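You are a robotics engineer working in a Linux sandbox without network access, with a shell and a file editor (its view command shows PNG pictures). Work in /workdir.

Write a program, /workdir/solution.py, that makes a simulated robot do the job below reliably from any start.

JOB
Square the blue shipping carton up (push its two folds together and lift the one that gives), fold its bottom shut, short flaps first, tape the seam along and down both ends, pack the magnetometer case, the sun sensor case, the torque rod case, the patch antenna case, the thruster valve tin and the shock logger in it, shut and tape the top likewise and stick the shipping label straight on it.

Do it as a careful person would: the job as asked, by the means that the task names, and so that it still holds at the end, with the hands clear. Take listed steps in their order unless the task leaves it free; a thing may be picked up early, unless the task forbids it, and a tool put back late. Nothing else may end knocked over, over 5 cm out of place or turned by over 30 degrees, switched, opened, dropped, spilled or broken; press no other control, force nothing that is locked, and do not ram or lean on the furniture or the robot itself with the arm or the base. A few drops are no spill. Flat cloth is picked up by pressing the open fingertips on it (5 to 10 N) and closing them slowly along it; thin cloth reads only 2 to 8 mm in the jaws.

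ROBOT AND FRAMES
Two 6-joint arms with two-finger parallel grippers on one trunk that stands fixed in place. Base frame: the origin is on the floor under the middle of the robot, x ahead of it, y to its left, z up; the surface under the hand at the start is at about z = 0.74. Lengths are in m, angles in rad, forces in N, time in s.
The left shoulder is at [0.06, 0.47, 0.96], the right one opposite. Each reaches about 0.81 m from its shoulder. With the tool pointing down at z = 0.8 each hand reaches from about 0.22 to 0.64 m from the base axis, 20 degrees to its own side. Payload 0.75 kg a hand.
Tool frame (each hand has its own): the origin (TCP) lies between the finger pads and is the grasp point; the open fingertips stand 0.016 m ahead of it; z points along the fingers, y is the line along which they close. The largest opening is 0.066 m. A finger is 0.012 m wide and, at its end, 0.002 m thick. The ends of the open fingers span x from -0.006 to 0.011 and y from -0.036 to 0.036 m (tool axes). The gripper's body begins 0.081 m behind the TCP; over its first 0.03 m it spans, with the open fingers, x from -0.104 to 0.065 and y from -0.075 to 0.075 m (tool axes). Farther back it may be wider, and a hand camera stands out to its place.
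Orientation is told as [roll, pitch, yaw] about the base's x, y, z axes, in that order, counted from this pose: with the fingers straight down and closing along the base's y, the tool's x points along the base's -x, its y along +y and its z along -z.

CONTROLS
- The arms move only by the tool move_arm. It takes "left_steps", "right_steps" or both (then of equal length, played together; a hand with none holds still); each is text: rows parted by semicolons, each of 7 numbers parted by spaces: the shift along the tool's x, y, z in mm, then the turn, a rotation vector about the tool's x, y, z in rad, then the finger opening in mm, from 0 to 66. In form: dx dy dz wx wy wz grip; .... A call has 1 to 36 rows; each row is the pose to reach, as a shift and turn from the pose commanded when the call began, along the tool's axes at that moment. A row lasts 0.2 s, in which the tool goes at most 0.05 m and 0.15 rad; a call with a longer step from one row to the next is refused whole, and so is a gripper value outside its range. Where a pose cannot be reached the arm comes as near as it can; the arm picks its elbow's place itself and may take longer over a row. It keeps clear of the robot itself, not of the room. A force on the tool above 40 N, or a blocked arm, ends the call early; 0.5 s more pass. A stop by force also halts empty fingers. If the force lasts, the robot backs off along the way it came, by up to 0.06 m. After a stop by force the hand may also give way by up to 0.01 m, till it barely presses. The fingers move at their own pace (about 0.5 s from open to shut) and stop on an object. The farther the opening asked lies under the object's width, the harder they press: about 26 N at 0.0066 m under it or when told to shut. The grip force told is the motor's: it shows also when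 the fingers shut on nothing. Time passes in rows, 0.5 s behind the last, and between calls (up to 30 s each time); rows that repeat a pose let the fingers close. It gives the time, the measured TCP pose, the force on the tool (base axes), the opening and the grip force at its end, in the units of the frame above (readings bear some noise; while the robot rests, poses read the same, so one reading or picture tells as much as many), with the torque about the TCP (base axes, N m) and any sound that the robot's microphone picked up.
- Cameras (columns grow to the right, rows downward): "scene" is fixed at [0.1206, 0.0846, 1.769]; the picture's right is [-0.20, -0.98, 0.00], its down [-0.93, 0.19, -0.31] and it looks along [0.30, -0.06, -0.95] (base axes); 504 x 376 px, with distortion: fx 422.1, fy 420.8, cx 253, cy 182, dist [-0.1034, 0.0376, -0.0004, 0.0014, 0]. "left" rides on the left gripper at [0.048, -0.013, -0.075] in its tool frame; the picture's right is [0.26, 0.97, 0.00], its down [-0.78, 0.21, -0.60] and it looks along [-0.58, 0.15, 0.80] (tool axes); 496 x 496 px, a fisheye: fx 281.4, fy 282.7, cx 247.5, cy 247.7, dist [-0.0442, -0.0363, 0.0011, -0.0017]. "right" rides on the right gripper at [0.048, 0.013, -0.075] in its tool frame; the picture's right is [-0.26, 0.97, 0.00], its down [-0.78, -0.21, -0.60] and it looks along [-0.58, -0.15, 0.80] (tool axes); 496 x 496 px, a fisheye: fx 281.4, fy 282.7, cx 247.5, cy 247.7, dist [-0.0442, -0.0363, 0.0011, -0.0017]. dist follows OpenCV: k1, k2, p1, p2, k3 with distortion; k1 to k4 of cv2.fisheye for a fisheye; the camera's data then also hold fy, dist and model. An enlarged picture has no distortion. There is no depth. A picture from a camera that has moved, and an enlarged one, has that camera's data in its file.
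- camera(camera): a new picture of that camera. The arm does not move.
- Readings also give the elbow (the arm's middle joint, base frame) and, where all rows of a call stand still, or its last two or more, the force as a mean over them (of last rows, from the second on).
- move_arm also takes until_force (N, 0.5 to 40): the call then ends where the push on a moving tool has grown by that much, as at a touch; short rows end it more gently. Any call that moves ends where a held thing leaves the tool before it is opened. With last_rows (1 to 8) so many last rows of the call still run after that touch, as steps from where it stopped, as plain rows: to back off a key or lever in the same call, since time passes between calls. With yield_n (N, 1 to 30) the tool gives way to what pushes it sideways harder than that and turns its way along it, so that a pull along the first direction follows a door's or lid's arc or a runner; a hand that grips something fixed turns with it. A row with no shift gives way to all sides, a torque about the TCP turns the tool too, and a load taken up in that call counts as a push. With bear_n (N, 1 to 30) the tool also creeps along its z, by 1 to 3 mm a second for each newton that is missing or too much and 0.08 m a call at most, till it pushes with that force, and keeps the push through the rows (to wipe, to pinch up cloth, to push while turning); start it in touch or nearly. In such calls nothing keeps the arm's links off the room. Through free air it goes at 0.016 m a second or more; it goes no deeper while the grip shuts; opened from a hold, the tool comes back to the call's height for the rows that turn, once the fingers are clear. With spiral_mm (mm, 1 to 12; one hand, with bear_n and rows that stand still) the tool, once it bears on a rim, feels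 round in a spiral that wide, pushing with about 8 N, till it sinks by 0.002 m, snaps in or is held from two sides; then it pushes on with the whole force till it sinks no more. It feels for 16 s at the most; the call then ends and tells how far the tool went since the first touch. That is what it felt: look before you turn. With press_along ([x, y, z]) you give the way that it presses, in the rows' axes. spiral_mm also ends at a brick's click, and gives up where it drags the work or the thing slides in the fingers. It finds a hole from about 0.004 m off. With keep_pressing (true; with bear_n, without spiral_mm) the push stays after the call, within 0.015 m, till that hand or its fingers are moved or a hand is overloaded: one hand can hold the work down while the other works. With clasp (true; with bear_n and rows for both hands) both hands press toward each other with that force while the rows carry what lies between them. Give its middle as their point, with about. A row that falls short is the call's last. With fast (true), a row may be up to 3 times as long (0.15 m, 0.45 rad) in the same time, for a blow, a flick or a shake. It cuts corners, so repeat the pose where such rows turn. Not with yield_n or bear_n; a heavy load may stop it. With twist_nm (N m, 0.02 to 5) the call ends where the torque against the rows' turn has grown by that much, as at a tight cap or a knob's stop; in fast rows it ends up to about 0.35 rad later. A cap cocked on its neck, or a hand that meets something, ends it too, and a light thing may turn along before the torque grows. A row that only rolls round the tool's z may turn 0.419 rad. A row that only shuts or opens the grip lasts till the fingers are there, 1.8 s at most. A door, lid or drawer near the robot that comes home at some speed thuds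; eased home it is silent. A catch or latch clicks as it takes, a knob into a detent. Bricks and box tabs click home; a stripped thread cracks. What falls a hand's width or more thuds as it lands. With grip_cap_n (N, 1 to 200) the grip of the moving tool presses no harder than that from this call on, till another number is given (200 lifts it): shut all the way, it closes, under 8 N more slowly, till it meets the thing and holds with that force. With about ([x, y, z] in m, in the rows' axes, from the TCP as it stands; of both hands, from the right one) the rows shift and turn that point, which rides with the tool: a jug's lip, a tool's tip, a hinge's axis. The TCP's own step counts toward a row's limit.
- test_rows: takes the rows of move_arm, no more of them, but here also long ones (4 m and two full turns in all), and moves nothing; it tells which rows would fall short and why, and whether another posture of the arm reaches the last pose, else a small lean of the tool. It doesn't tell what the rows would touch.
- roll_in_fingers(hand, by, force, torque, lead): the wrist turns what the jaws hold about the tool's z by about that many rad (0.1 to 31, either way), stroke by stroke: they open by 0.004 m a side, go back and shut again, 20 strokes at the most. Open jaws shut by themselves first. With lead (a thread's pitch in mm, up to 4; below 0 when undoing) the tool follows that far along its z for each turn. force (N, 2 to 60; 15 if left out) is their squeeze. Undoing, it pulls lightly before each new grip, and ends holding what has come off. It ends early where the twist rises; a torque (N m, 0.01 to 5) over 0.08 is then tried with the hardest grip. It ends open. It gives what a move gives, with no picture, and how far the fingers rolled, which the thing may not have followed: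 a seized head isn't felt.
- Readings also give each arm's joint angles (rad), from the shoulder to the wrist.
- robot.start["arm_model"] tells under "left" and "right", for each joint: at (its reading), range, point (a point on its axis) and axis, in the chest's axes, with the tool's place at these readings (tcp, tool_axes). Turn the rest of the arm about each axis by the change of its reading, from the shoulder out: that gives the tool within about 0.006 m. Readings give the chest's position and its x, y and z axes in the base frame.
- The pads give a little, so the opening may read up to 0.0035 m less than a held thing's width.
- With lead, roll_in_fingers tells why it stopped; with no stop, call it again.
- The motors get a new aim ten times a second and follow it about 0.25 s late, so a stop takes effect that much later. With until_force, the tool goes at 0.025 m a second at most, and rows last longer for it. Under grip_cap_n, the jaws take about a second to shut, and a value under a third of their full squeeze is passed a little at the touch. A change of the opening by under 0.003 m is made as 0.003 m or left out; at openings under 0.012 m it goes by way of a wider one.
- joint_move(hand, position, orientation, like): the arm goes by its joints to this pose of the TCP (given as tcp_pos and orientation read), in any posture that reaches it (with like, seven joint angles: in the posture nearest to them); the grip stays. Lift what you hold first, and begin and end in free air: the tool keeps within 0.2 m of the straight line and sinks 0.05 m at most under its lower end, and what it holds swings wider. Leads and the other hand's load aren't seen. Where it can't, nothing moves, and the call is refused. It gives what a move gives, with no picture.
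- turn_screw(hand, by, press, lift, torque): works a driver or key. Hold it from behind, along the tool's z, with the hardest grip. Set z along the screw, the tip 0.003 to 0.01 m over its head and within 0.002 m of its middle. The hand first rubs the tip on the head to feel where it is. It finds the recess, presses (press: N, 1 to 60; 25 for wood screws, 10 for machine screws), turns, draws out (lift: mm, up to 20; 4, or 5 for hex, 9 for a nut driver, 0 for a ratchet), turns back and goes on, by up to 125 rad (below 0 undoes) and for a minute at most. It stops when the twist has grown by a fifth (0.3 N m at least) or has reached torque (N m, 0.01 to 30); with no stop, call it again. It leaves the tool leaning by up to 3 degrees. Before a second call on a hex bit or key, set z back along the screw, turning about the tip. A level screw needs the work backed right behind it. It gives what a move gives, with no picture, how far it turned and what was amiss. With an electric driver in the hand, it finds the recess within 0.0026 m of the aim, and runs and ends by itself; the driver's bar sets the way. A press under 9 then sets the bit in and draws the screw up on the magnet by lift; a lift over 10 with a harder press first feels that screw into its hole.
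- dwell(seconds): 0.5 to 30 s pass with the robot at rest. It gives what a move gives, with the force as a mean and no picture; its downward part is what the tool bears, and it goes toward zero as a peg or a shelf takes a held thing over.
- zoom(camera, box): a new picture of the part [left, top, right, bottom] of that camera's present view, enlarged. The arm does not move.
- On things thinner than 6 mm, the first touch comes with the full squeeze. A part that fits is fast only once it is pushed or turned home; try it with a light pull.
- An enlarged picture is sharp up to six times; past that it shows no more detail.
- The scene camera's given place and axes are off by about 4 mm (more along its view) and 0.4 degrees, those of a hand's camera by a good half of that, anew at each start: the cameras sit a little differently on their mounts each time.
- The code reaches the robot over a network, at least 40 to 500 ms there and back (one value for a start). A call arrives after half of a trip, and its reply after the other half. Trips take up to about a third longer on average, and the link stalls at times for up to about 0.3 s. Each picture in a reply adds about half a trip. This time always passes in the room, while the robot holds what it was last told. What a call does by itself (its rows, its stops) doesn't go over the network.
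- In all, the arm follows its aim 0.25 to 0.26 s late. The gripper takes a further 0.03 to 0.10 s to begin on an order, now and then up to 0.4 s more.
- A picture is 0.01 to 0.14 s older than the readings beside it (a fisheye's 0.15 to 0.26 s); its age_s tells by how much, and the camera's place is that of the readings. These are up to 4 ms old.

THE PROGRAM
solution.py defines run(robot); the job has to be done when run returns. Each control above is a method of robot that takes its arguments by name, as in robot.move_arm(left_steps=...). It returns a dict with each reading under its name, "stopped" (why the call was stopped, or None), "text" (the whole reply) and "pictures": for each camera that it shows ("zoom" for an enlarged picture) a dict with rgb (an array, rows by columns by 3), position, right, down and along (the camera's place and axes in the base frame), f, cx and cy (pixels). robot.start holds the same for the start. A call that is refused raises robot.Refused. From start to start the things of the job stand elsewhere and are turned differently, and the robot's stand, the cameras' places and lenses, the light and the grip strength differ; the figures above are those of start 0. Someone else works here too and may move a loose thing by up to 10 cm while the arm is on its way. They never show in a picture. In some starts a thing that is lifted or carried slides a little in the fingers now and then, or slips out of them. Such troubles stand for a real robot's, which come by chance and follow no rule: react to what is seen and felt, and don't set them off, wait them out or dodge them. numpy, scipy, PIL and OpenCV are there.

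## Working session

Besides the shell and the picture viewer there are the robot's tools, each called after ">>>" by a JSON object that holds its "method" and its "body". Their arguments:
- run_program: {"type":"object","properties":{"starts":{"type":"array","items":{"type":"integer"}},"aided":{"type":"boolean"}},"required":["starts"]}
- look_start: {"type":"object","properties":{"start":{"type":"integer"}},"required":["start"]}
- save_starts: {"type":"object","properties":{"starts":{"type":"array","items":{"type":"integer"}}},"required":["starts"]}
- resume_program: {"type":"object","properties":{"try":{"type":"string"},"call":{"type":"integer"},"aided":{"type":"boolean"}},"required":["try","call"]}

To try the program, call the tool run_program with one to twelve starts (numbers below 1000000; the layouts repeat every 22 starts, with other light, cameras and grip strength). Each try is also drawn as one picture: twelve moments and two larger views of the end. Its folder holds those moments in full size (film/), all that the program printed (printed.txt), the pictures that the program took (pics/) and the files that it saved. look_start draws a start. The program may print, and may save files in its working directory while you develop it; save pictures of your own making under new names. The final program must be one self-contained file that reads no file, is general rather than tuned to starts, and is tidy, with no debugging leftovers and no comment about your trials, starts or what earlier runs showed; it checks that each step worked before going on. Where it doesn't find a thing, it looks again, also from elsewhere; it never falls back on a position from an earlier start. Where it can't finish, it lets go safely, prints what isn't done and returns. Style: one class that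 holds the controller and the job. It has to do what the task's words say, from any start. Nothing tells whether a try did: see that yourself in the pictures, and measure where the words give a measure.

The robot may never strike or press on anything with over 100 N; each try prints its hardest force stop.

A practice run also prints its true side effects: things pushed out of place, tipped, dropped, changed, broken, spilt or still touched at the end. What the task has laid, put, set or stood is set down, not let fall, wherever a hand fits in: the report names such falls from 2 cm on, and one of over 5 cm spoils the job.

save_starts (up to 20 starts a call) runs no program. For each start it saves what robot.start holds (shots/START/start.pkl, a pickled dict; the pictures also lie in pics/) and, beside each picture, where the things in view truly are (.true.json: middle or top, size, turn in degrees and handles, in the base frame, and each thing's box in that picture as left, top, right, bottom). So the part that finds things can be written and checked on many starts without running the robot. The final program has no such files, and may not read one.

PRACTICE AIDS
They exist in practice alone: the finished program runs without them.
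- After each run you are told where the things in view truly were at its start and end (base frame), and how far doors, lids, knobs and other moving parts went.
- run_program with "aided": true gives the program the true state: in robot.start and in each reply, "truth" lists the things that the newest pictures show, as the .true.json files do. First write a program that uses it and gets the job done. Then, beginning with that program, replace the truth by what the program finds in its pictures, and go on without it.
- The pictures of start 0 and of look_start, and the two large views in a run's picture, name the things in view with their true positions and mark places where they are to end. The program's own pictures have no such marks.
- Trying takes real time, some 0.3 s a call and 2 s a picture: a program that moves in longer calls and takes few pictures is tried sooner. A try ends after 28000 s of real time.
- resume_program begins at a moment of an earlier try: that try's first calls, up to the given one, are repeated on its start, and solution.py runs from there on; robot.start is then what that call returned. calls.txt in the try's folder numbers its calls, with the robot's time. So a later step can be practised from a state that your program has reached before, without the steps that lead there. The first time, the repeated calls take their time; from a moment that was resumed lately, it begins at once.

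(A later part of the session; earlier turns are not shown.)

```bash
cd /workdir/src; cat 00_head.py 10_cam.py 30_motion.py dev.py
```

```text
"""Square up, tape, pack and label a shipping carton with two arms.

Poses are 4 x 4 matrices in the base frame. A hand's pose is that of the point between its fingertips.
"""
import math

import cv2
import numpy as np
from scipy.optimize import least_squares
from scipy.spatial.transform import Rotation

LEFT, RIGHT = HANDS = ("left", "right")
UP = np.array([0.0, 0.0, 1.0])
TABLE = 0.74
rad = math.radians


class Failed(Exception):
    """A step of the job could not be done."""


# ---------------------------------------------------------------- geometry

def vec(*values):
    return np.array(values, float)


def unit(v):
    return np.asarray(v, float) / np.linalg.norm(v, axis=-1, keepdims=True)


def heading(angle):
    return vec(math.cos(angle), math.sin(angle), 0)


def azimuth(v):
    return math.atan2(v[1], v[0])


def wrap(angle, period=2 * math.pi):
    return (angle + period / 2) % period - period / 2


def rot(rotvec):
    return cv2.Rodrigues(np.asarray(rotvec, float))[0]


def rotvec(R):
    return Rotation.from_matrix(R).as_rotvec()


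def pose(p=(0, 0, 0), R=None):
    T = np.eye(4)
    T[:3, 3] = p
    if R is not None:
        T[:3, :3] = R
    return T


def facing(p, z, x=None, y=None):
    """The pose at p with this z axis and with its x or y axis as near as can be to the one given."""
    z = unit(z)
    x = unit(np.cross(y if x is None else np.cross(z, x), z))
    return pose(p, np.column_stack([x, np.cross(z, x), z]))


def upright(p, yaw):
    return pose(p, rot(UP * yaw))


def apply(T, points):
    return np.asarray(points, float) @ T[:3, :3].T + T[:3, 3]


def inverse(T):
    return pose(-T[:3, :3].T @ T[:3, 3], T[:3, :3].T)


def shifted(T, by):
    return pose(by) @ T


def backed(T, by):
    """The hand pose drawn back along its fingers."""
    return T @ pose((0, 0, -by))


def turned(T, by, about):
    R = rot(by)
    return pose(about - R @ about, R) @ T


def blend(A, B, t):
    return pose(A[:3, 3] + (B[:3, 3] - A[:3, 3]) * t, A[:3, :3] @ rot(rotvec(A[:3, :3].T @ B[:3, :3]) * t))


def apart(A, B):
    """Distance and angle between two poses."""
    return np.linalg.norm(B[:3, 3] - A[:3, 3]), np.linalg.norm(rotvec(A[:3, :3].T @ B[:3, :3]))


# ---------------------------------------------------------------- the arms
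# Joints: azimuth, shoulder, elbow, forearm roll, wrist bend, tool roll; right-handed on both arms.

SHOULDER = {LEFT: vec(0.06, 0.47, 0.96), RIGHT: vec(0.06, -0.47, 0.96)}
JOINT_SIGN = {LEFT: vec(-1, 1, 1, -1, 1, -1), RIGHT: np.ones(6)}
JOINT_LOW = vec(-3.054, -1.815, 0.035, -3.054, -1.833, -3.054)
JOINT_HIGH = vec(3.054, 1.222, 3.107, 3.054, 2.199, 3.054)
UPPER_ARM, FOREARM, HAND, TIP = vec(0.06, 0, 0.3), 0.3, 0.2157, 0.016
FINGERS_DOWN = np.diag([-1.0, 1.0, -1.0])
OPEN = 0.066
COMPLIANCE = vec(0, 0.0049, 0.0105, 0, 0, 0)
NO_LOAD = (0, (0, 0, 0))


def chain(hand, q):
    """The fingertip pose, and a point on and the axis of each joint."""
    R, frames = np.eye(3), []
    for angle, axis in zip(q, np.eye(3)[[2, 1, 1, 2, 1, 2]]):
        R = R @ rot(axis * angle)
        frames.append((R, R @ axis))
    elbow = SHOULDER[hand] + frames[1][0] @ UPPER_ARM
    wrist = elbow + frames[2][0][:, 2] * FOREARM
    points = np.array([SHOULDER[hand], SHOULDER[hand], elbow, wrist, wrist, wrist])
    return pose(wrist + R[:, 2] * HAND, R), points, np.array([axis for _, axis in frames])


def forward(hand, q):
    return chain(hand, q)[0]


def joint_room(q):
    return min((q - JOINT_LOW).min(), (JOINT_HIGH - q).min())


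def solve(hand, T, near=None):
    """Joint angles for a fingertip pose, nearest to the ones given, or None if it is out of reach."""
    w = T[:3, 3] - T[:3, 2] * HAND - SHOULDER[hand]
    d, upper, crank = np.linalg.norm(w), np.linalg.norm(UPPER_ARM), math.atan2(UPPER_ARM[0], UPPER_ARM[2])
    if not 0.1 < d < upper + FOREARM - 0.003:
        return None
    shoulder = math.atan2(math.hypot(w[0], w[1]), w[2]) - crank
    shoulder -= math.acos((upper ** 2 + d ** 2 - FOREARM ** 2) / (2 * upper * d))
    elbow = math.pi + crank - math.acos((upper ** 2 + FOREARM ** 2 - d ** 2) / (2 * upper * FOREARM))
    M = (rot(UP * azimuth(w)) @ rot((0, shoulder + elbow, 0))).T @ T[:3, :3]
    q = vec(azimuth(w), shoulder, elbow, math.atan2(M[1, 2], M[0, 2]), math.acos(np.clip(M[2, 2], -1, 1)),
            math.atan2(M[2, 1], -M[2, 0]))
    both = [q, wrap(q * vec(1, 1, 1, 1, -1, 1) + vec(0, 0, 0, math.pi, 0, math.pi))]
    if near is None:
        both = sorted((q for q in both if joint_room(q) > 0.12), key=lambda q: abs(q[3]))
        return both[0] if both else None
    q = min((near + wrap(q - near) for q in both), key=lambda q: np.abs(q - near).sum())
    return q if joint_room(q) > 0.03 else None


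def drag(hand, q, side, load):
    """How far each motor's aim has to lead its joint to bear the arm's weight and a load, and to beat friction."""
    T, points, axes = chain(hand, q)
    masses = (((points[1] + points[2]) / 2, 1.2, 2), ((points[2] + points[3]) / 2, 0.9, 3), (points[3], 0.5, 4),
              (apply(T, (-0.01, 0, 0.08 - HAND)), 0.9, 6))
    weight = sum((np.cross(at - points, -9.81 * mass * UP) * axes).sum(1) * (np.arange(6) < borne_by)
                 for at, mass, borne_by in masses)
    carried = (np.cross(apply(T, load[1]) - points, -9.81 * load[0] * UP) * axes).sum(1)
    friction = vec(4.2, 10 + 0.85 * abs(weight[1]) + 2.5 * abs(carried[1]), 11.3, 6, 6, 6)
    return (friction * side - vec(0, 2.45, 0.85, 12, 10, 0) * weight) / 1000 - COMPLIANCE * carried


# What is calibrated on the way: the joints' zero points, then each camera's shift and turn on its mount.
OFFSETS = {LEFT: slice(0, 6), RIGHT: slice(6, 12)}
MOUNTS = {LEFT: slice(12, 18), RIGHT: slice(18, 24), "scene": slice(24, 30)}
PRIOR = vec(*[0.015, 0.012, 0.012, 0.045, 0.04, 0.04] * 2, *([0.0015] * 3 + [0.003] * 3) * 2,
            0.003, 0.003, 0.006, 0.005, 0.005, 0.005)


class Packer:
    """The controller and the job."""

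    def __init__(self, robot):
        self.robot = robot
        self.reading = robot.start
        self.calibration = np.zeros(len(PRIOR))
        self.doubt = np.diag(PRIOR ** 2)
        self.grip = {hand: OPEN for hand in HANDS}
        self.load = {hand: NO_LOAD for hand in HANDS}
        self.sent, self.joints, self.side = {}, {}, {}
        for hand in HANDS:
            self.restart_from_reading(hand)

    # ------------------------------------------------------------ moving

    def call(self, control, **arguments):
        reply = getattr(self.robot, control)(**arguments)
        if "left_tcp_pos" in reply:
            self.reading = reply
        return reply

    def read_pose(self, hand):
        R = Rotation.from_euler("xyz", self.reading[hand + "_orientation"]).as_matrix() @ FINGERS_DOWN
        return backed(pose(self.reading[hand + "_tcp_pos"], R), -TIP)

    def read_joints(self, hand):
        q = np.delete(self.reading[hand + "_joint angles"], 2) * JOINT_SIGN[hand]
        exact = solve(hand, self.read_pose(hand), q)
        return q if exact is None else exact

    def restart_from_reading(self, hand):
        self.sent[hand], self.joints[hand], self.side[hand] = self.read_pose(hand), self.read_joints(hand), np.zeros(6)

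    def offsets(self, hand):
        return self.calibration[OFFSETS[hand]]

    def at(self, hand):
        """Where the hand truly is."""
        return forward(hand, self.read_joints(hand) + self.offsets(hand))

    def aim(self, hand):
        """Where the hand was last told to be."""
        return forward(hand, self.joints[hand] + self.offsets(hand))

    def lag(self, hand):
        """How far something holds the fingertips off their aim."""
        return self.at(hand)[:3, 3] - self.aim(hand)[:3, 3]

    def gap(self, hand):
        return self.reading[hand + "_finger_gap"]

    def send(self, rows, **options):
        """Play rows of (joint angles, opening) for one hand or both. Tells whether they ran to their end."""
        aims = {}
        for hand in rows:
            aims[hand] = [(self.sent[hand], self.grip[hand])]
            for q, opening in rows[hand]:
                self.side[hand] = np.clip(self.side[hand] + (q - self.joints[hand]) / 0.0015, -1, 1)
                self.joints[hand], self.grip[hand] = q, opening
                aims[hand].append((forward(hand, q + drag(hand, q, self.side[hand], self.load[hand])), opening))
        fine = {hand: [] for hand in rows}
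        for i in range(len(aims[hand]) - 1):
            steps = [apart(backed(a[i][0], TIP), backed(a[i + 1][0], TIP)) for a in aims.values()]
            parts = 1 + int((np.array(steps) / (0.048, 0.145)).max())
            for hand, a in aims.items():
                fine[hand] += [(blend(a[i][0], a[i + 1][0], (k + 1) / parts), a[i + 1][1]) for k in range(parts)]
        for first in range(0, len(fine[hand]), 36):
            text = {}
            for hand in rows:
                origin, lines = inverse(backed(self.sent[hand], TIP)), []
                for T, opening in fine[hand][first:first + 36]:
                    step = origin @ backed(T, TIP)
                    numbers = [*step[:3, 3] * 1000, *rotvec(step[:3, :3]), min(opening, OPEN) * 1000]
                    lines.append(" ".join(f"{n:.5f}" for n in numbers))
                    self.sent[hand] = T
                text[hand + "_steps"] = "; ".join(lines)
            if self.call("move_arm", **text, **options)["stopped"]:
                for hand in rows:
                    self.restart_from_reading(hand)
                return False
        return True

    def move(self, paths, speed=0.15, rest=0, **options):
        """Lead one hand or both through key poses, each a pose or a pair of pose and opening."""
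        keys = {}
        for hand, path in paths.items():
            keys[hand] = [(self.aim(hand), self.grip[hand])]
            for key in path if isinstance(path, list) else [path]:
                keys[hand].append(key if isinstance(key, tuple) else (key, keys[hand][-1][1]))
        rows = {hand: [(self.joints[hand], None)] for hand in paths}
        for i in range(len(keys[hand]) - 1):
            steps = [apart(k[i][0], k[i + 1][0]) for k in keys.values()]
            parts = 1 + int((np.array(steps) / (0.2 * speed, min(0.125, 1.2 * speed))).max())
            for hand, k in keys.items():
                for part in range(parts):
                    T = blend(k[i][0], k[i + 1][0], (part + 1) / parts)
                    q = solve(hand, T, rows[hand][-1][0] + self.offsets(hand))
                    if q is None:
                        raise Failed(f"the {hand} hand can't reach {np.round(T[:3, 3], 2)}")
                    rows[hand].append((q - self.offsets(hand), k[i + 1][1]))
        return self.send({hand: r[1:] + r[-1:] * rest for hand, r in rows.items()}, **options)

    def swing(self, hand, T, opening=None, near=None):
        """Take the hand to a pose by the straight way of its joints."""
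        goal = solve(hand, T, near)
        if goal is None:
            raise Failed(f"the {hand} hand can't reach {np.round(T[:3, 3], 2)}")
        start, goal = self.joints[hand], goal - self.offsets(hand)
        way = [forward(hand, start + (goal - start) * t) for t in np.linspace(0, 1, 9)]
        parts = 1 + int(8 * (np.array([apart(a, b) for a, b in zip(way, way[1:])]) / (0.042, 0.135)).max())
        opening = self.grip[hand] if opening is None else opening
        return self.send({hand: [(start + (goal - start) * (k + 1) / parts, opening) for k in range(parts)]})

    def set_grip(self, openings, **options):
        return self.send({hand: [(self.joints[hand], g)] * 3 for hand, g in openings.items()}, **options)


import pickle
from PIL import Image
np.set_printoptions(precision=3, suppress=True, linewidth=200)
class Dev(Packer):
    def __init__(s, robot):
        s.n = 0; s.truth = {}; s.note(robot.start); super().__init__(robot)
    def note(s, r):
        for t in r.get('truth', []) or []: s.truth[t['name'].replace('blue shipping ', '')] = t
    def call(s, control, **k):
        s.n += 1; r = super().call(control, **k); s.note(r)
        if r.get('stopped'): s.show('STOP ' + str(r['stopped'])[:100])
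        return r
    def show(s, tag=''):
        o = f"[{s.n}] t={s.reading['time']:.0f} {tag}"
        for h in HANDS:
            o += f" | {h[0]} {s.at(h)[:3,3]} e{np.round(s.lag(h)*1000).astype(int)} F{np.round(s.reading[h+'_force']).astype(int)} g{s.gap(h)*1000:.1f}"
        print(o)
    def save(s, name):
        pickle.dump({k: v for k, v in s.__dict__.items() if k not in ('robot', 'reading')}, open(name + '.pkl', 'wb')); print('checkpoint', name, 'call', s.n)
    def restore(s, path): s.__dict__.update(pickle.load(open(path, 'rb')))
    def shot(s, name, cam='scene', p=None, r=0.22):
        if p is None: pic = s.call('camera', camera=cam)['pictures'][cam]
        else:
            c = s.scene; d = np.asarray(p) - c['position']; z = d @ c['along']; u = vec(c['cx'], c['cy']) + c['f'] * vec(d @ c['right'], d @ c['down']) / z; k = c['f'] * r / z; H, W = c['rgb'].shape[:2]
            pic = s.call('zoom', camera=cam, box=[int(v) for v in (max(0, u[0] - k * W / H), max(0, u[1] - k), min(W - 1, u[0] + k * W / H), min(H - 1, u[1] + k))])['pictures']['zoom']
        if name: Image.fromarray(pic['rgb']).save(name + '.png')
        return pic
    def state(s, tag=''):
        c = s.truth.get('carton'); g = s.truth.get('red tape gun')
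        print(tag, 'carton', c and (c['centre'], c['yaw'], c['tilt']), ' '.join(''.join(w[0] for w in k.split()[1:]) + f"={v['now']:.0f}" for k, v in s.truth.items() if 'now' in v), 'gun', g and (g['centre'], g['yaw'], g['tilt']))
    def rep(s, name=None, p=(0.38, -0.02, 0.9), r=0.22): s.show(); s.shot(name, 'scene', p, r); s.state(name or '')
```

```bash
cd /workdir/src; for f in xg.py x1.py x2.py x3.py x4.py x5.py mk.sh dry.py; do echo "#### $f"; cat $f; done
```

```text
#### xg.py
ROLLER=vec(0.141,-0.05,0)
def gunpose(at,u,tau):
    x=-UP*math.cos(tau)-u*math.sin(tau); T=facing((0,0,0),np.cross(UP,u),x=x); T[:3,3]=at-T[:3,:3]@ROLLER; return T
#### x1.py
def run(robot):
    s = Dev(robot); d = pickle.load(open('/workdir/runs/035_start2/d5.pkl', 'rb')); s.n = d['n']; s.truth = d['truth']; s.scene = d['scene']
    for h in HANDS: s.sent[h] = backed(pose(*d['cmd'][h]), -TIP); s.grip[h] = d['grip'][h] / 1000
    s.calibration[:12] = np.radians([1.4, -0.5, 0.2, -4.1, -0.3, -1.0, -0.4, 0, -0.2, -0.4, 1.6, 1.5])
    C = vec(0.388, -0.035, 0.927); ex = heading(rad(-36)); eb = np.cross(UP, ex); u = -ex
    s.move({RIGHT: (s.aim(RIGHT), 0.04)}, rest=2); s.move({RIGHT: shifted(s.aim(RIGHT), UP * 0.06)}); s.show()
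    def W(h, phi, out=0):
        n, lean = (-eb, 25) if h == LEFT else (eb, 0)
        t = rad(np.interp(phi, [0, 90], [40, 30])); f = rad(phi); z = (n * math.sin(t) - UP * math.cos(t)) * math.cos(rad(lean)) - u * math.sin(rad(lean))
        dd = n * math.sin(f) + UP * math.cos(f); m = -n * math.cos(f) + UP * math.sin(f)
        return facing(C - n * 0.087 + u * 0.03 + dd * np.interp(phi, [0, 90], [0.065, 0.05]) + m * (0.004 + out), z, x=u)
    for h in HANDS:
        s.move({h: shifted(s.aim(h), UP * (1.06 - s.aim(h)[2, 3]) + unit(SHOULDER[h] - C) * 0.06)})
        s.swing(h, shifted(W(h, 0, 0.07), UP * 0.05), 0); s.show(); s.move({h: W(h, 0, 0.03)}); s.show()
    s.move({h: [W(h, f) for f in range(0, 46, 5)] for h in HANDS}, speed=0.05); s.rep('a')
    s.move({h: [W(h, f) for f in range(50, 91, 5)] + [W(h, 90, -0.008)] for h in HANDS}, speed=0.05); s.rep('b'); s.save('d6')
    R = facing(C, -UP * math.cos(rad(40)) - u * math.sin(rad(40)), x=u); T0 = s.aim(LEFT); t1 = C + u * 0.06; t1[2] = T0[2, 3]
    def S(t):
        Q = blend(T0, R, t); Q[:3, 3] = T0[:3, 3] + (t1 - T0[:3, 3]) * t + UP * 0.033 * t * abs(Q[2, 1]); return Q, OPEN * t
    s.move({RIGHT: shifted(s.aim(RIGHT), -u * 0.1)}, speed=0.05); s.rep('c')
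    s.move({LEFT: [S(t) for t in np.linspace(0.1, 1, 10)]}, speed=0.05); s.show(); s.move({RIGHT: shifted(s.aim(RIGHT), UP * 0.1 - eb * 0.08)}); s.rep('s'); s.save('d7')
#### x2.py
ROLLER=vec(0.137,-0.05,0)
def run(robot):
    s = Dev(robot); s.load('/workdir/runs/037_start2/d7.pkl')
    G = upright((0.442, -0.338, 0.769), rad(5))
    s.H = facing((-0.05, -0.018, -0.017), -UP, x=(1, 0, 0)); T = G @ s.H
    s.move({RIGHT: shifted(s.aim(RIGHT), vec(0, -0.1, 0.02))})
    near = vec(0.3, 0, 2, 0, 1, -2.8); print(solve(RIGHT, T, near))
    s.swing(RIGHT, backed(T, 0.2), 0.05, near); s.move({RIGHT: backed(T, 0.06)}); s.show(); s.shot('h0', RIGHT)
    s.move({RIGHT: T}, speed=0.05); s.show(); s.set_grip({RIGHT: 0}, grip_cap_n=10); s.shot('h1', RIGHT); s.rep('a', G[:3, 3]); s.save('g0')
    nose = apply(G, (0.145, -0.05, -0.029)); pad = backed(T, TIP)[:3, 3]
    def A(b): return shifted(T, apply(turned(pose(), G[:3, 1] * rad(b), nose), pad) - pad)
    s.move({RIGHT: [A(b) for b in (10, 20)]}, speed=0.05); s.rep(None, G[:3, 3])
    s.move({RIGHT: [A(b) for b in (30, 38)]}, speed=0.05); s.rep('b', G[:3, 3]);  s.set_grip({RIGHT: 0}, grip_cap_n=200); s.show()
    s.move({RIGHT: shifted(A(38), UP * 0.1)}, speed=0.05); s.shot('h2', RIGHT); s.rep('c', G[:3, 3]); s.call('dwell', seconds=5); s.rep(None, G[:3, 3]); s.save('g1')
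#### x3.py
def run(robot):
    s = Dev(robot); s.load('/workdir/runs/038_start2/g1.pkl')
    G = upright((0.503, -0.332, 0.949), rad(5)) @ pose(R=rot((0, rad(38), 0))); s.H = inverse(G) @ s.at(RIGHT); print(s.H)
    s.C = C = vec(0.389, -0.039, 0.9285); s.u = u = heading(rad(146))
    W = lambda a, b, t=0: gunpose(C + u * a + UP * b, u, rad(t)) @ s.H
    T = W(-0.18, -0.03); T0 = shifted(s.aim(RIGHT), vec(-0.06, 0, 0.1)); s.move({RIGHT: T0})
    s.swing(RIGHT, facing(T0[:3, 3], -UP, x=np.cross(UP, u)), near=vec(0.3, 0, 2, 0, 1, -1)); s.move({RIGHT: T}); s.rep('a', T[:3, 3] - UP * 0.12); s.save('t0')
    s.move({RIGHT: [W(-0.16, -0.05), W(-0.142, -0.05)]}, speed=0.05); s.show()
    for a in (-0.136, -0.130, -0.124): s.move({RIGHT: W(a, -0.05)}, speed=0.02); s.show()
    print(s.reading['text'][-300:]); s.rep('b', C - u * 0.12, 0.12)
    s.move({RIGHT: W(-0.127, -0.01)}, speed=0.03); s.rep('c', C - u * 0.12, 0.12)
    s.move({RIGHT: [W(-0.129, 0.002), W(-0.122, 0.007), W(-0.11, 0.005), W(-0.08, 0.005)]}, speed=0.02); s.rep('d', C - u * 0.12, 0.12)
    s.move({RIGHT: W(-0.01, 0.005)}, speed=0.04); s.rep('e', C - u * 0.08, 0.14); s.save('t1'); print(s.reading['text'][-300:])
#### x4.py
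def run(robot):
    s = Dev(robot); s.restore('/workdir/runs/039_start2/t0.pkl'); C, u = s.C, s.u
    W = lambda a, b, t=0: gunpose(C + u * a + UP * b, u, rad(t)) @ s.H
    s.load[RIGHT] = (0.3, apply(inverse(s.H), (0.02, -0.005, -0.005))); D = []
    for a, b, t in [(-0.18, 0.01, 0), (-0.2, -0.05, 0), (-0.16, -0.05, 0), (-0.16, 0.02, 0), (-0.1, 0.04, 0), (-0.06, 0.04, 0), (-0.15, 0.04, 20), (-0.2, 0.0, 40), (-0.22, -0.04, 40), (-0.2, 0.02, 20), (-0.18, -0.03, 0)]:
        s.move({RIGHT: W(a, b, t)}, speed=0.08, rest=1); T, P, A = chain(RIGHT, s.joints[RIGHT]); tq = (np.cross(apply(T, s.load[RIGHT][1]) - P, -9.81 * 0.3 * UP) * A).sum(1)
        D.append((s.read_joints(RIGHT) - s.joints[RIGHT], tq, s.side[RIGHT].copy())); print(np.round(D[-1][0] * 1000), np.round(tq, 2), D[-1][2], np.round(s.lag(RIGHT) * 1000))
    D = np.array(D); c = (D[:, 0] * D[:, 1]).sum(0) / ((D[:, 1] ** 2).sum(0) + 0.003); print('compliance', c * 1000); COMPLIANCE[:] = c
    s.move({RIGHT: [W(-0.16, -0.05), W(-0.142, -0.05)]}, speed=0.05); s.show()
    for a in (-0.136, -0.130, -0.124): s.move({RIGHT: W(a, -0.05)}, speed=0.02); s.show()
    s.move({RIGHT: W(-0.127, -0.01)}, speed=0.03); s.rep('c', C - u * 0.12, 0.12)
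    s.move({RIGHT: [W(-0.129, 0.004), W(-0.125, 0.012), W(-0.11, 0.009), W(-0.08, 0.005)]}, speed=0.02); s.rep('d', C - u * 0.12, 0.12)
    s.move({RIGHT: W(-0.01, 0.005)}, speed=0.04); s.rep('e', C - u * 0.08, 0.14); s.save('t1')
#### x5.py
def run(robot):
    s = Dev(robot); s.restore('/workdir/runs/040_start2/t1.pkl'); C, u = s.C, s.u; w = -np.cross(UP, u)
    W = lambda a, b, t=0: gunpose(C + u * a + UP * b - w * 0.002, u, rad(t)) @ s.H
    s.move({LEFT: [shifted(s.aim(LEFT), UP * 0.04), (shifted(s.aim(LEFT), UP * 0.05 + w * 0.1), 0.04)]})
    L = facing(C + w * 0.062 + u * 0.0, -UP * math.cos(rad(40)) - w * math.sin(rad(40)) - u * 0.1, y=u); L = L if L[:3, 0] @ w < 0 else L @ pose(R=rot(UP * math.pi))
    s.move({LEFT: shifted(L, UP * 0.04)}); s.move({LEFT: shifted(L, -UP * 0.010)}, speed=0.04); s.show()
    s.move({RIGHT: [W(0.05, 0.006, 22)]}, speed=0.04); s.rep('a', C, 0.18); s.shot('l1', LEFT)
    s.move({RIGHT: [W(0.115, 0.006, 45), W(0.127, 0.004, 45), W(0.133, -0.003, 45), W(0.128, -0.015, 45), W(0.126, -0.05, 45)]}, speed=0.03); s.rep('b', C + u * 0.04, 0.2); s.save('t2')
    for t in (35, 25):
        s.move({RIGHT: W(0.126 + (45 - t) * 0.0003, -0.05, t)}, speed=0.03); s.show()
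    s.move({RIGHT: W(0.16, -0.05, 25)}, speed=0.03); s.show(); s.move({RIGHT: W(0.19, -0.05, 45)}, speed=0.03); s.rep('d', C + u * 0.12, 0.14); s.shot('l2', LEFT); s.save('t3')
#### mk.sh
#!/bin/bash
cd /workdir/src; cat [0-8][0-9]_*.py dev.py "$@" > ../solution.py
#### dry.py
#!/usr/bin/env python3
# dry run of solution.py on an ideal robot: only checks reach and row sizes
import sys, pickle, json, os, runpy, numpy as np
st=int(sys.argv[1]); M=runpy.run_path('/workdir/solution.py'); globals().update({k:v for k,v in M.items() if not k.startswith('__')})
class Refused(Exception): pass
class R:
    Refused=Refused
    def __init__(s):
        s.start=dict(pickle.load(open(f'/workdir/shots/{st}/start.pkl','rb'))); s.start['truth']=[]
        p=Packer(s); s.P=dict(p.sent); s.q=dict(p.joints); s.t=0; s.g={h:0.066 for h in HANDS}
        if len(sys.argv)>2:
            d=pickle.load(open(sys.argv[2],'rb'))
            if 'sent' in d: s.P=dict(d['sent']); s.q={h:solve(h,s.P[h],d['joints'][h]) for h in HANDS}
            else: s.P={h:backed(pose(*d['cmd'][h]),-TIP) for h in HANDS}; s.q={h:solve(h,s.P[h]) for h in HANDS}
            s.start.update(s.rep())
    def rep(s):
        r={k:v for k,v in s.start.items() if k!='pictures'}; r['stopped']=None; r['time']=s.t; r['text']=''
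        for h in HANDS:
            T=backed(s.P[h],TIP); r[h+'_tcp_pos']=list(T[:3,3]); r[h+'_orientation']=list(Rotation.from_matrix(T[:3,:3]@FINGERS_DOWN).as_euler('xyz')); r[h+'_joint angles']=list(np.insert(s.q[h]*JOINT_SIGN[h],2,0)); r[h+'_finger_gap']=s.g[h]
        return r
    def move_arm(s,**k):
        for h in HANDS:
            if h+'_steps' not in k: continue
            T0=backed(s.P[h],TIP); rows=[np.array(r.split(),float) for r in k[h+'_steps'].split(';')]
            for r in rows:
                T=T0@pose(r[:3]/1000,rot(r[3:6])); a,b=apart(backed(s.P[h],TIP),T)
                if a>0.05 or b>0.15: print('ROW TOO LONG',h,a,b)
                T=backed(T,-TIP); q=solve(h,T,s.q[h])
                if q is None: print('UNREACHED',h,T[:3,3]); q=s.q[h]
                if np.abs(q-s.q[h]).max()>0.5: print('JUMP',h,s.q[h],q)
                s.P[h]=T; s.q[h]=q; s.g[h]=r[6]/1000
        s.t+=0.2*len(rows)+0.7; return s.rep()
    def dwell(s,seconds): s.t+=seconds; return s.rep()
    def camera(s,camera): return dict(s.rep(),pictures=s.start['pictures'])
    def zoom(s,camera,box): return dict(s.rep(),pictures={'zoom':s.start['pictures'][camera]})
os.makedirs('/tmp/dry',exist_ok=True); os.chdir('/tmp/dry'); r=R(); M['run'](r); print('dry ok',r.t)
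```

```bash
cd /workdir; cat runs/042_start2/printed.txt; ls runs/042_start2 runs/042_start2/film runs/042_start2/pics; cat dev/vis.py; cat dev/cal1.py; cat dev/flaps.py
```

```text
[216] t=362  | l [0.424 0.011 0.933] e[ 0 -2 14] F[ 1  1 17] g40.7 | r [ 0.432 -0.045  1.133] e[-1 -2 12] F[3 2 0] g21.7
[217] t=366  | l [0.423 0.011 0.933] e[ 0 -2 14] F[ 1  1 16] g40.5 | r [0.321 0.031 1.131] e[0 1 8] F[-1 -6 -3] g21.7
a carton ([0.338, -0.115, 0.876], -34.0, 90) lw=92 rw=92 bw=88 ltf=-0 rbf=91 lbf=93 bbf=90 btf=0 rtf=0 fbf=90 ftf=1 gun ([0.338, -0.001, 1.09], -35.0, 89)
[221] t=376  | l [0.423 0.011 0.933] e[ 0 -2 14] F[ 0  2 14] g40.3 | r [0.197 0.112 1.032] e[-3  1 -2] F[-2  2 -2] g21.7
b carton ([0.338, -0.115, 0.876], -34.0, 90) lw=92 rw=92 bw=88 ltf=-0 rbf=91 lbf=93 bbf=90 btf=0 rtf=0 fbf=90 ftf=1 gun ([0.222, 0.071, 1.006], -35.0, 89)
checkpoint t2 call 222
[223] t=378  | l [0.423 0.01  0.933] e[ 0 -2 14] F[-1  2 14] g40.3 | r [0.217 0.099 1.051] e[-4  2  0] F[-2 10 -2] g21.7
[224] t=380  | l [0.423 0.01  0.933] e[ 0 -2 14] F[-5  4 11] g40.1 | r [0.237 0.084 1.068] e[-7  2  4] F[-2  9 -1] g21.7
[225] t=382  | l [0.424 0.01  0.933] e[ 0 -2 14] F[-4  4 11] g40.1 | r [0.221 0.099 1.065] e[0 2 1] F[ 0 -8 -6] g21.7
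[226] t=386  | l [0.424 0.01  0.933] e[ 0 -2 14] F[-3  3 11] g40.1 | r [0.145 0.147 1.033] e[-2  0  0] F[  2 -10  -6] g21.7
d carton ([0.338, -0.115, 0.876], -34.0, 90) lw=92 rw=92 bw=88 ltf=-0 rbf=91 lbf=93 bbf=90 btf=0 rtf=0 fbf=90 ftf=1 gun ([0.17, 0.106, 1.007], -35.0, 89)
checkpoint t3 call 228
runs/042_start2:
a.png
b.png
calls.txt
d.png
film
film.png
l1.png
l2.png
pics
printed.txt
solution.py
t2.pkl
t3.pkl

runs/042_start2/film:
00_354s.png
01_354s.png
02_354s.png
03_375s.png
04_375s.png
05_375s.png
06_375s.png
07_375s.png
08_375s.png
09_386s.png
10_386s.png
11_386s.png

runs/042_start2/pics:
267_zoom.json
267_zoom.png
272_zoom.json
272_zoom.png
273_left.json
273_left.png
277_zoom.json
277_zoom.png
282_zoom.json
282_zoom.png
283_left.json
283_left.png
CARD, LONG, WIDE, FLAP = 0.0035, 0.24, 0.17, 0.0855
DIM = dict(hl=0.0505, hs=0.047, fl=0.0855, fs=0.0855, sl=0.0024, ss=0.004, card=0.0035)
def plates(p, R, shear, up, down, D=DIM):
    """The carton's twelve panels as (middle, half edge, half edge, outward normal)."""
    side = WIDE * V(math.cos(shear), math.sin(shear), 0); out = []
    corner = np.array([V(-LONG, 0, 0) - side, V(LONG, 0, 0) - side, V(LONG, 0, 0) + side, V(-LONG, 0, 0) + side]) / 2
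    for i in range(4):
        a, b = corner[i], corner[(i + 1) % 4]; e = unit(b - a); n = V(e[1], -e[0], 0); m = (a + b) / 2 + n * D['card'] / 2
        h, f, slot = (D['hs'], D['fs'], D['ss']) if i % 2 else (D['hl'], D['fl'], D['sl'])
        out.append([m, (b - a) / 2 + e * 0.001, UP * h, n])
        for z, t in ((UP, up[i]), (-UP, down[i])):
            d = z * math.cos(t) - n * math.sin(t)
            out.append([m + z * h + d * f / 2, (b - a) / 2 - e * slot, d * f / 2, n * math.cos(t) + z * math.sin(t)])
    out = np.array(out) @ R.T; out[:, 0] += p
    return out
def ring(n):
    t = (np.arange(n) + 0.5) / n * 2 - 1; o = np.ones(n)
    return np.concatenate([np.c_[t, -o], np.c_[o, t], np.c_[-t, o], np.c_[-o, -t]])
def outline(P, eye, uv):
    face = P[:, 0] + P[:, 3] * (np.sign(((eye - P[:, 0]) * P[:, 3]).sum(1)) * CARD / 2)[:, None]
    return face[:, None] + uv[None, :, :1] * P[:, None, 1] + uv[None, :, 1:] * P[:, None, 2]
def sample(img, uv):
    uv = uv.astype(np.float32); sh = uv.shape[:-1]; uv = uv.reshape(-1, sh[-1], 2)
    r = cv2.remap(img, uv[..., 0], uv[..., 1], cv2.INTER_LINEAR, borderMode=cv2.BORDER_REPLICATE)
    return r.reshape(sh + img.shape[2:])
def hand_mount(h):
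    g = 1 if h == 'right' else -1
    return V(0.048, 0.013 * g, -0.075), frame([-0.575, -0.154 * g, 0.803], x=[-0.26 * g, 0.966, 0])
def posed(pic, p, R): return dict(pic, position=p, right=R[:, 0], down=R[:, 1], along=R[:, 2])
def cam_axes(pic): return np.column_stack([pic['right'], pic['down'], pic['along']])
def own_mask(pic, h, gap):
    """Pixels of a hand camera's picture that its own gripper hides, or that lie outside its lens."""
    c = posed(pic, *hand_mount(h)); H, W = pic['rgb'].shape[:2]; m = np.zeros((H, W), np.uint8); t = np.linspace(0, 1, 12)[:, None]
    for s in (-1, 1):
        y = gap / 2
        P = np.array([[-0.009, s * (y - 0.002), 0.019], [0.013, s * (y - 0.002), 0.019], [0.013, s * (y + 0.006), 0.019], [-0.009, s * (y + 0.006), 0.019],
                      [-0.045, s * (y - 0.002), -0.06], [0.032, s * (y - 0.002), -0.06], [0.032, s * (y + 0.035), -0.05], [-0.045, s * (y + 0.035), -0.05]])
        for a in range(8):
            for b in range(a):
                for k in range(b):
                    L = np.concatenate([P[a] + t * (P[b] - P[a]), P[b] + t * (P[k] - P[b]), P[k] + t * (P[a] - P[k])])
                    cv2.fillPoly(m, [np.round(project(c, L)).astype(np.int32)], 1)
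    if pic.get('model') == 'fisheye':
        v, u = np.mgrid[:H, :W]; m[(np.hypot(u - pic['cx'], v - pic['cy']) > 262) | (v > 425)] = 1
    return m
def blueness(rgb):
    f = cv2.GaussianBlur(rgb.astype(np.float32), (0, 0), 0.6); return f[..., 2] - f[..., 0], f.sum(2)
def rim_points(c, P, uv):
    """Indices and outward normals of the sampled panel edges that lie on the silhouette."""
    X = outline(P, c['position'], uv); n = len(uv) // 4; H, W = c['rgb'].shape[:2]
    U = project(c, X.reshape(-1, 3)).reshape(len(P), -1, 2); m = np.zeros((H * 2, W * 2), np.uint8)
    F = project(c, outline(P, c['position'], LOOP).reshape(-1, 3)).reshape(len(P), -1, 2)
    for f in F: cv2.fillPoly(m, [np.round(np.clip(f, -3000, 3000) * 2 + 0.5).astype(np.int32)], 255)
    T = np.gradient(U.reshape(len(P), 4, n, 2), axis=2).reshape(U.shape); N = T[..., ::-1] * V(1, -1); N /= np.linalg.norm(N, axis=2, keepdims=True) + 1e-9
    N *= np.sign((N * (U - U.mean(1, keepdims=True))).sum(2).sum(1))[:, None, None]
    U, N = U.reshape(-1, 2), N.reshape(-1, 2)
    S = sample(m, (U[:, None] + N[:, None] * V(-4, -2, 1.2, 2.5, 5)[:, None]) * 2 + 0.5)
    ok = (S[:, :2].min(1) > 127) & (S[:, 2:].max(1) < 127) & (U > 4).all(1) & (U < V(W - 5, H - 5)).all(1) & (unit_rows(X.reshape(-1, 3) - c['position']) @ c['along'] > 0.45)
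    return np.flatnonzero(ok), U[ok], N[ok]
def unit_rows(A): return A / np.linalg.norm(A, axis=-1, keepdims=True)
_t = np.linspace(-1, 1, 9)[:-1]; _o = np.ones(8)
LOOP = np.concatenate([np.c_[_t, -_o], np.c_[_o, _t], np.c_[-_t, _o], np.c_[-_o, -_t]])
def find_edges(blue, total, hidden, U, N, reach):
    """For each point, how far along its normal the blue ends; nan where that can't be seen."""
    t = np.arange(-reach - 4, reach + 5, dtype=float); at = U[:, None] + N[:, None] * t[:, None]
    B, S, Hd = sample(blue, at), sample(total, at), sample(hidden, at) > 0
    Q = np.clip(B / (S + 20) / 0.2, 0, 1); k = np.arange(4, len(t) - 4)
    ins = sum(Q[:, k - j] for j in (1, 2, 3)) / 3; out = sum(Q[:, k + j] for j in (1, 2, 3)) / 3
    bad = sum(Hd[:, k + j] for j in (-3, 0, 2, 4)) > 0
    score = np.where(bad, 0, ins - out); j = np.argmax(score - 0.25 * np.abs(t[k]) / reach, axis=1); r = np.arange(len(U)); c = k[j]
    seg = B[r[:, None], c[:, None] + np.arange(-4, 5)]; hi, lo = seg[:, :2].mean(1), seg[:, -2:].mean(1)
    d = t[c] - 2.5 + np.clip((seg[:, 2:7] - lo[:, None]) / np.maximum(hi - lo, 1)[:, None], 0, 1).sum(1)
    return np.where(score[r, j] > 0.45, d, np.nan)
import sys
exec(open('/workdir/dev/lib.py').read()); exec(open('/workdir/dev/vis.py').read())
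from scipy.optimize import least_squares
UV=ring(12)
def flat(t,D=DIM):
    ex=hor(rad(t['yaw'])); R=np.column_stack([ex,UP,np.cross(ex,UP)]); sh=rad(2)
    p=V(*t['centre'][:2],0.7435)+R@V(math.cos(sh),math.sin(sh),0)*WIDE/2
    return plates(p,R,sh,[0]*4,[0]*4,D)
def fit(d,P,draw=False):
    pic=d['pic']; h=d['cam']; B,S=blueness(pic['rgb']); hid=own_mask(pic,h,0.066)*255 if h!='scene' else np.zeros(B.shape,np.uint8)
    x=np.zeros(6); p0,R0=pic['position'],cam_axes(pic); cam=lambda x:posed(pic,p0+x[:3],rv(x[3:])@R0)
    for reach in (40,25,12,6,4,3):
        i,U,N=rim_points(cam(x),P,UV); e=find_edges(B,S,hid,U,N,reach); ok=np.isfinite(e); i,N=i[ok],N[ok]; T=U[ok]+N*e[ok,None]
        X=outline(P,cam(x)['position'],UV).reshape(-1,3)[i]
        f=lambda x:np.r_[((project(cam(x),X)-T)*N).sum(1),x[:3]/0.02*reach/8,x[3:]/0.1*reach/8]
        r=least_squares(f,x,loss='cauchy',f_scale=reach/6,x_scale=0.01); x=r.x
    res=f(x)[:-6]
    if draw:
        im=pic['rgb'].copy(); im[hid>0]=im[hid>0]//2+V(60,0,0).astype(np.uint8)
        for u,q in zip(project(cam(x),X),res): cv2.circle(im,tuple(np.round(u).astype(int).tolist()),1,(0,255,0) if abs(q)<0.7 else (255,255,0),-1)
        return im
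    J=r.jac; cov=np.linalg.inv(J.T@J)*0.3**2
    return dict(x=x,res=res,cov=cov,i=i,T=T,N=N)
if __name__=='__main__':
    d,t=pickle.load(open('/workdir/runs/036_start5/cal.pkl','rb')); P=flat(t)
    ims=[fit(d[i],P,True) for i in (2,6,12,20,28,40)]
    Image.fromarray(np.vstack([np.hstack(ims[:3]),np.hstack(ims[3:])])).save('/tmp/a.png')
    for k in d[:30]:
        o=fit(k,P); print(k['cam'],len(o['res']),f"{np.median(abs(o['res'])):.2f}",np.round(o['x'][:3]*1000,1),np.round(np.degrees(o['x'][3:]),1),np.round(np.sqrt(np.diag(o['cov']))[:3]*1000,1))
def fold_short(s, h, H, n, dbg=None):
    sg = 1 if h == 'right' else -1
    def W(phi, r, out=0, g=66):
        t = rad(np.interp(phi, [0, 60, 120], [42, 32, 29])); f = rad(phi); R = frame(n * math.sin(t) - UP * math.cos(t), y=sg * n)
        d = n * math.sin(f) + UP * math.cos(f); m = -n * math.cos(f) + UP * math.sin(f)
        return (*at(H + d * r + m * (0.003 + out) - sg * R[:, 1] * g / 2000, R), g)
    w = W(0, 0.062, 0.04)[:2]; s.travel(h, *w, g=66); s.settle(**{h: w}); off = (s.cmd[h][0] - w[0]) * 0.5
    def O(w): return (w[0] + off, *w[1:])
    s.go(**{h: O(W(0, 0.062))[:2]}, step=0.012)
    s.play({h: [O(W(f, np.interp(f, [0, 50, 85, 130], [0.062, 0.062, 0.044, 0.04]))) for f in range(5, 131, 5)]}); s.show(); s.rep()
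    s.play({h: [O(W(130 + 21 * t, 0.04, 0, 66 - 40 * t)) for t in np.linspace(0.2, 1, 5)]}); s.show(); s.rep(dbg)
    s.call('dwell', seconds=8); s.rep()
    s.play({h: [O(W(151 - 21 * t, 0.04, 0, 26 + 40 * t)) for t in np.linspace(0.25, 1, 4)] + [O(W(f, 0.04)) for f in range(120, 59, -10)]})
    s.go(**{h: (s.cmd[h][0] + UP * 0.04 - n * 0.04, None)}); s.rep()
def fold_long(s, h, H, n, u, lean, g):
    def W(phi, r, out=0):
        t = rad(np.interp(phi, [0, 90], [35, 15])); f = rad(phi); z = (n * math.sin(t) - UP * math.cos(t)) * math.cos(rad(lean)) - u * math.sin(rad(lean))
        R = frame(z, x=u) if h == 'left' else frame(z, x=-n)
        d = n * math.sin(f) + UP * math.cos(f); m = -n * math.cos(f) + UP * math.sin(f)
        return at(H + d * r + m * (0.004 + out), R)
    w = W(0, 0.06, 0.04); s.travel(h, *w, g=g); s.settle(**{h: w}); off = s.cmd[h][0] - w[0]; s.go(**{h: W(0, 0.06)}, step=0.01)
    for a, b in ((0, 45), (45, 90)):
        s.track(lambda h, t: (lambda w: (w[0] + off * 0.5, w[1]))(W(a + (b - a) * t, 0.064 - 0.008 * (a + (b - a) * t) / 90)), 11, [h]); s.show(); s.rep(f'{h}{b}')
    s.press(h, 10); s.show(); s.rep()
Base.fold_short = fold_short; Base.fold_long = fold_long
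```

View /workdir/start0/pics/000_scene.png

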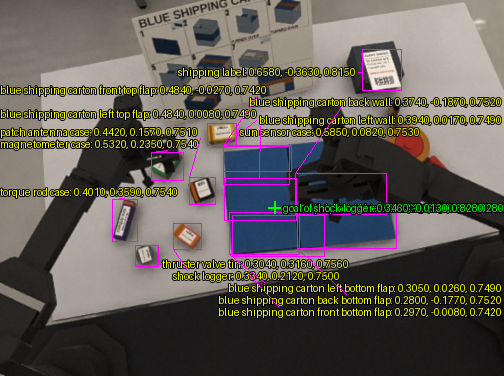

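```bash
cd /workdir; python3 dev/mont.py 3 1 runs/042_start2/{a,b,d,l1,l2}.png; cat dev/last.sh dev/mont.py; cat runs/042_start2/calls.txt | tail -20 | cut -c1-200
```

```text
#!/bin/bash
# montage of the named pictures of the newest run
cd /workdir; rm -f /tmp/a.png; date; d=$(ls -d runs/* | tail -1); echo $d; dev/mont.py ${1:-3} ${2:-1} $(ls $d/*.png | grep -v film.png)
#!/usr/bin/env python3
import sys, glob
from PIL import Image, ImageDraw
# usage: mont.py cols scale files...
cols=int(sys.argv[1]); sc=float(sys.argv[2]); fs=sys.argv[3:]
ims=[Image.open(f).convert('RGB') for f in fs]
w=int(max(i.width for i in ims)*sc); h=int(max(i.height for i in ims)*sc)
W=Image.new('RGB',(w*cols,h*((len(ims)+cols-1)//cols)))
for j,(im,f) in enumerate(zip(ims,fs)):
    im=im.resize((int(im.width*sc),int(im.height*sc)),Image.LANCZOS); ImageDraw.Draw(im).text((3,3),f.split('/')[-1],fill=(255,255,0)); W.paste(im,((j%cols)*w,(j//cols)*h))
W.save('/tmp/a.png')
209 346.7 s zoom
210 351.4 s move_arm
211 351.5 s zoom
212 354.2 s move_arm
213 354.4 s zoom
214 356.3 s move_arm
215 360.4 s move_arm
216 362.4 s move_arm
217 366.5 s move_arm
218 366.6 s zoom
219 366.9 s camera
220 375.1 s move_arm
221 376.1 s move_arm
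222 376.2 s zoom
223 378.3 s move_arm
224 380.3 s move_arm
225 381.9 s move_arm
226 385.8 s move_arm
227 385.9 s zoom
228 386.3 s camera
```

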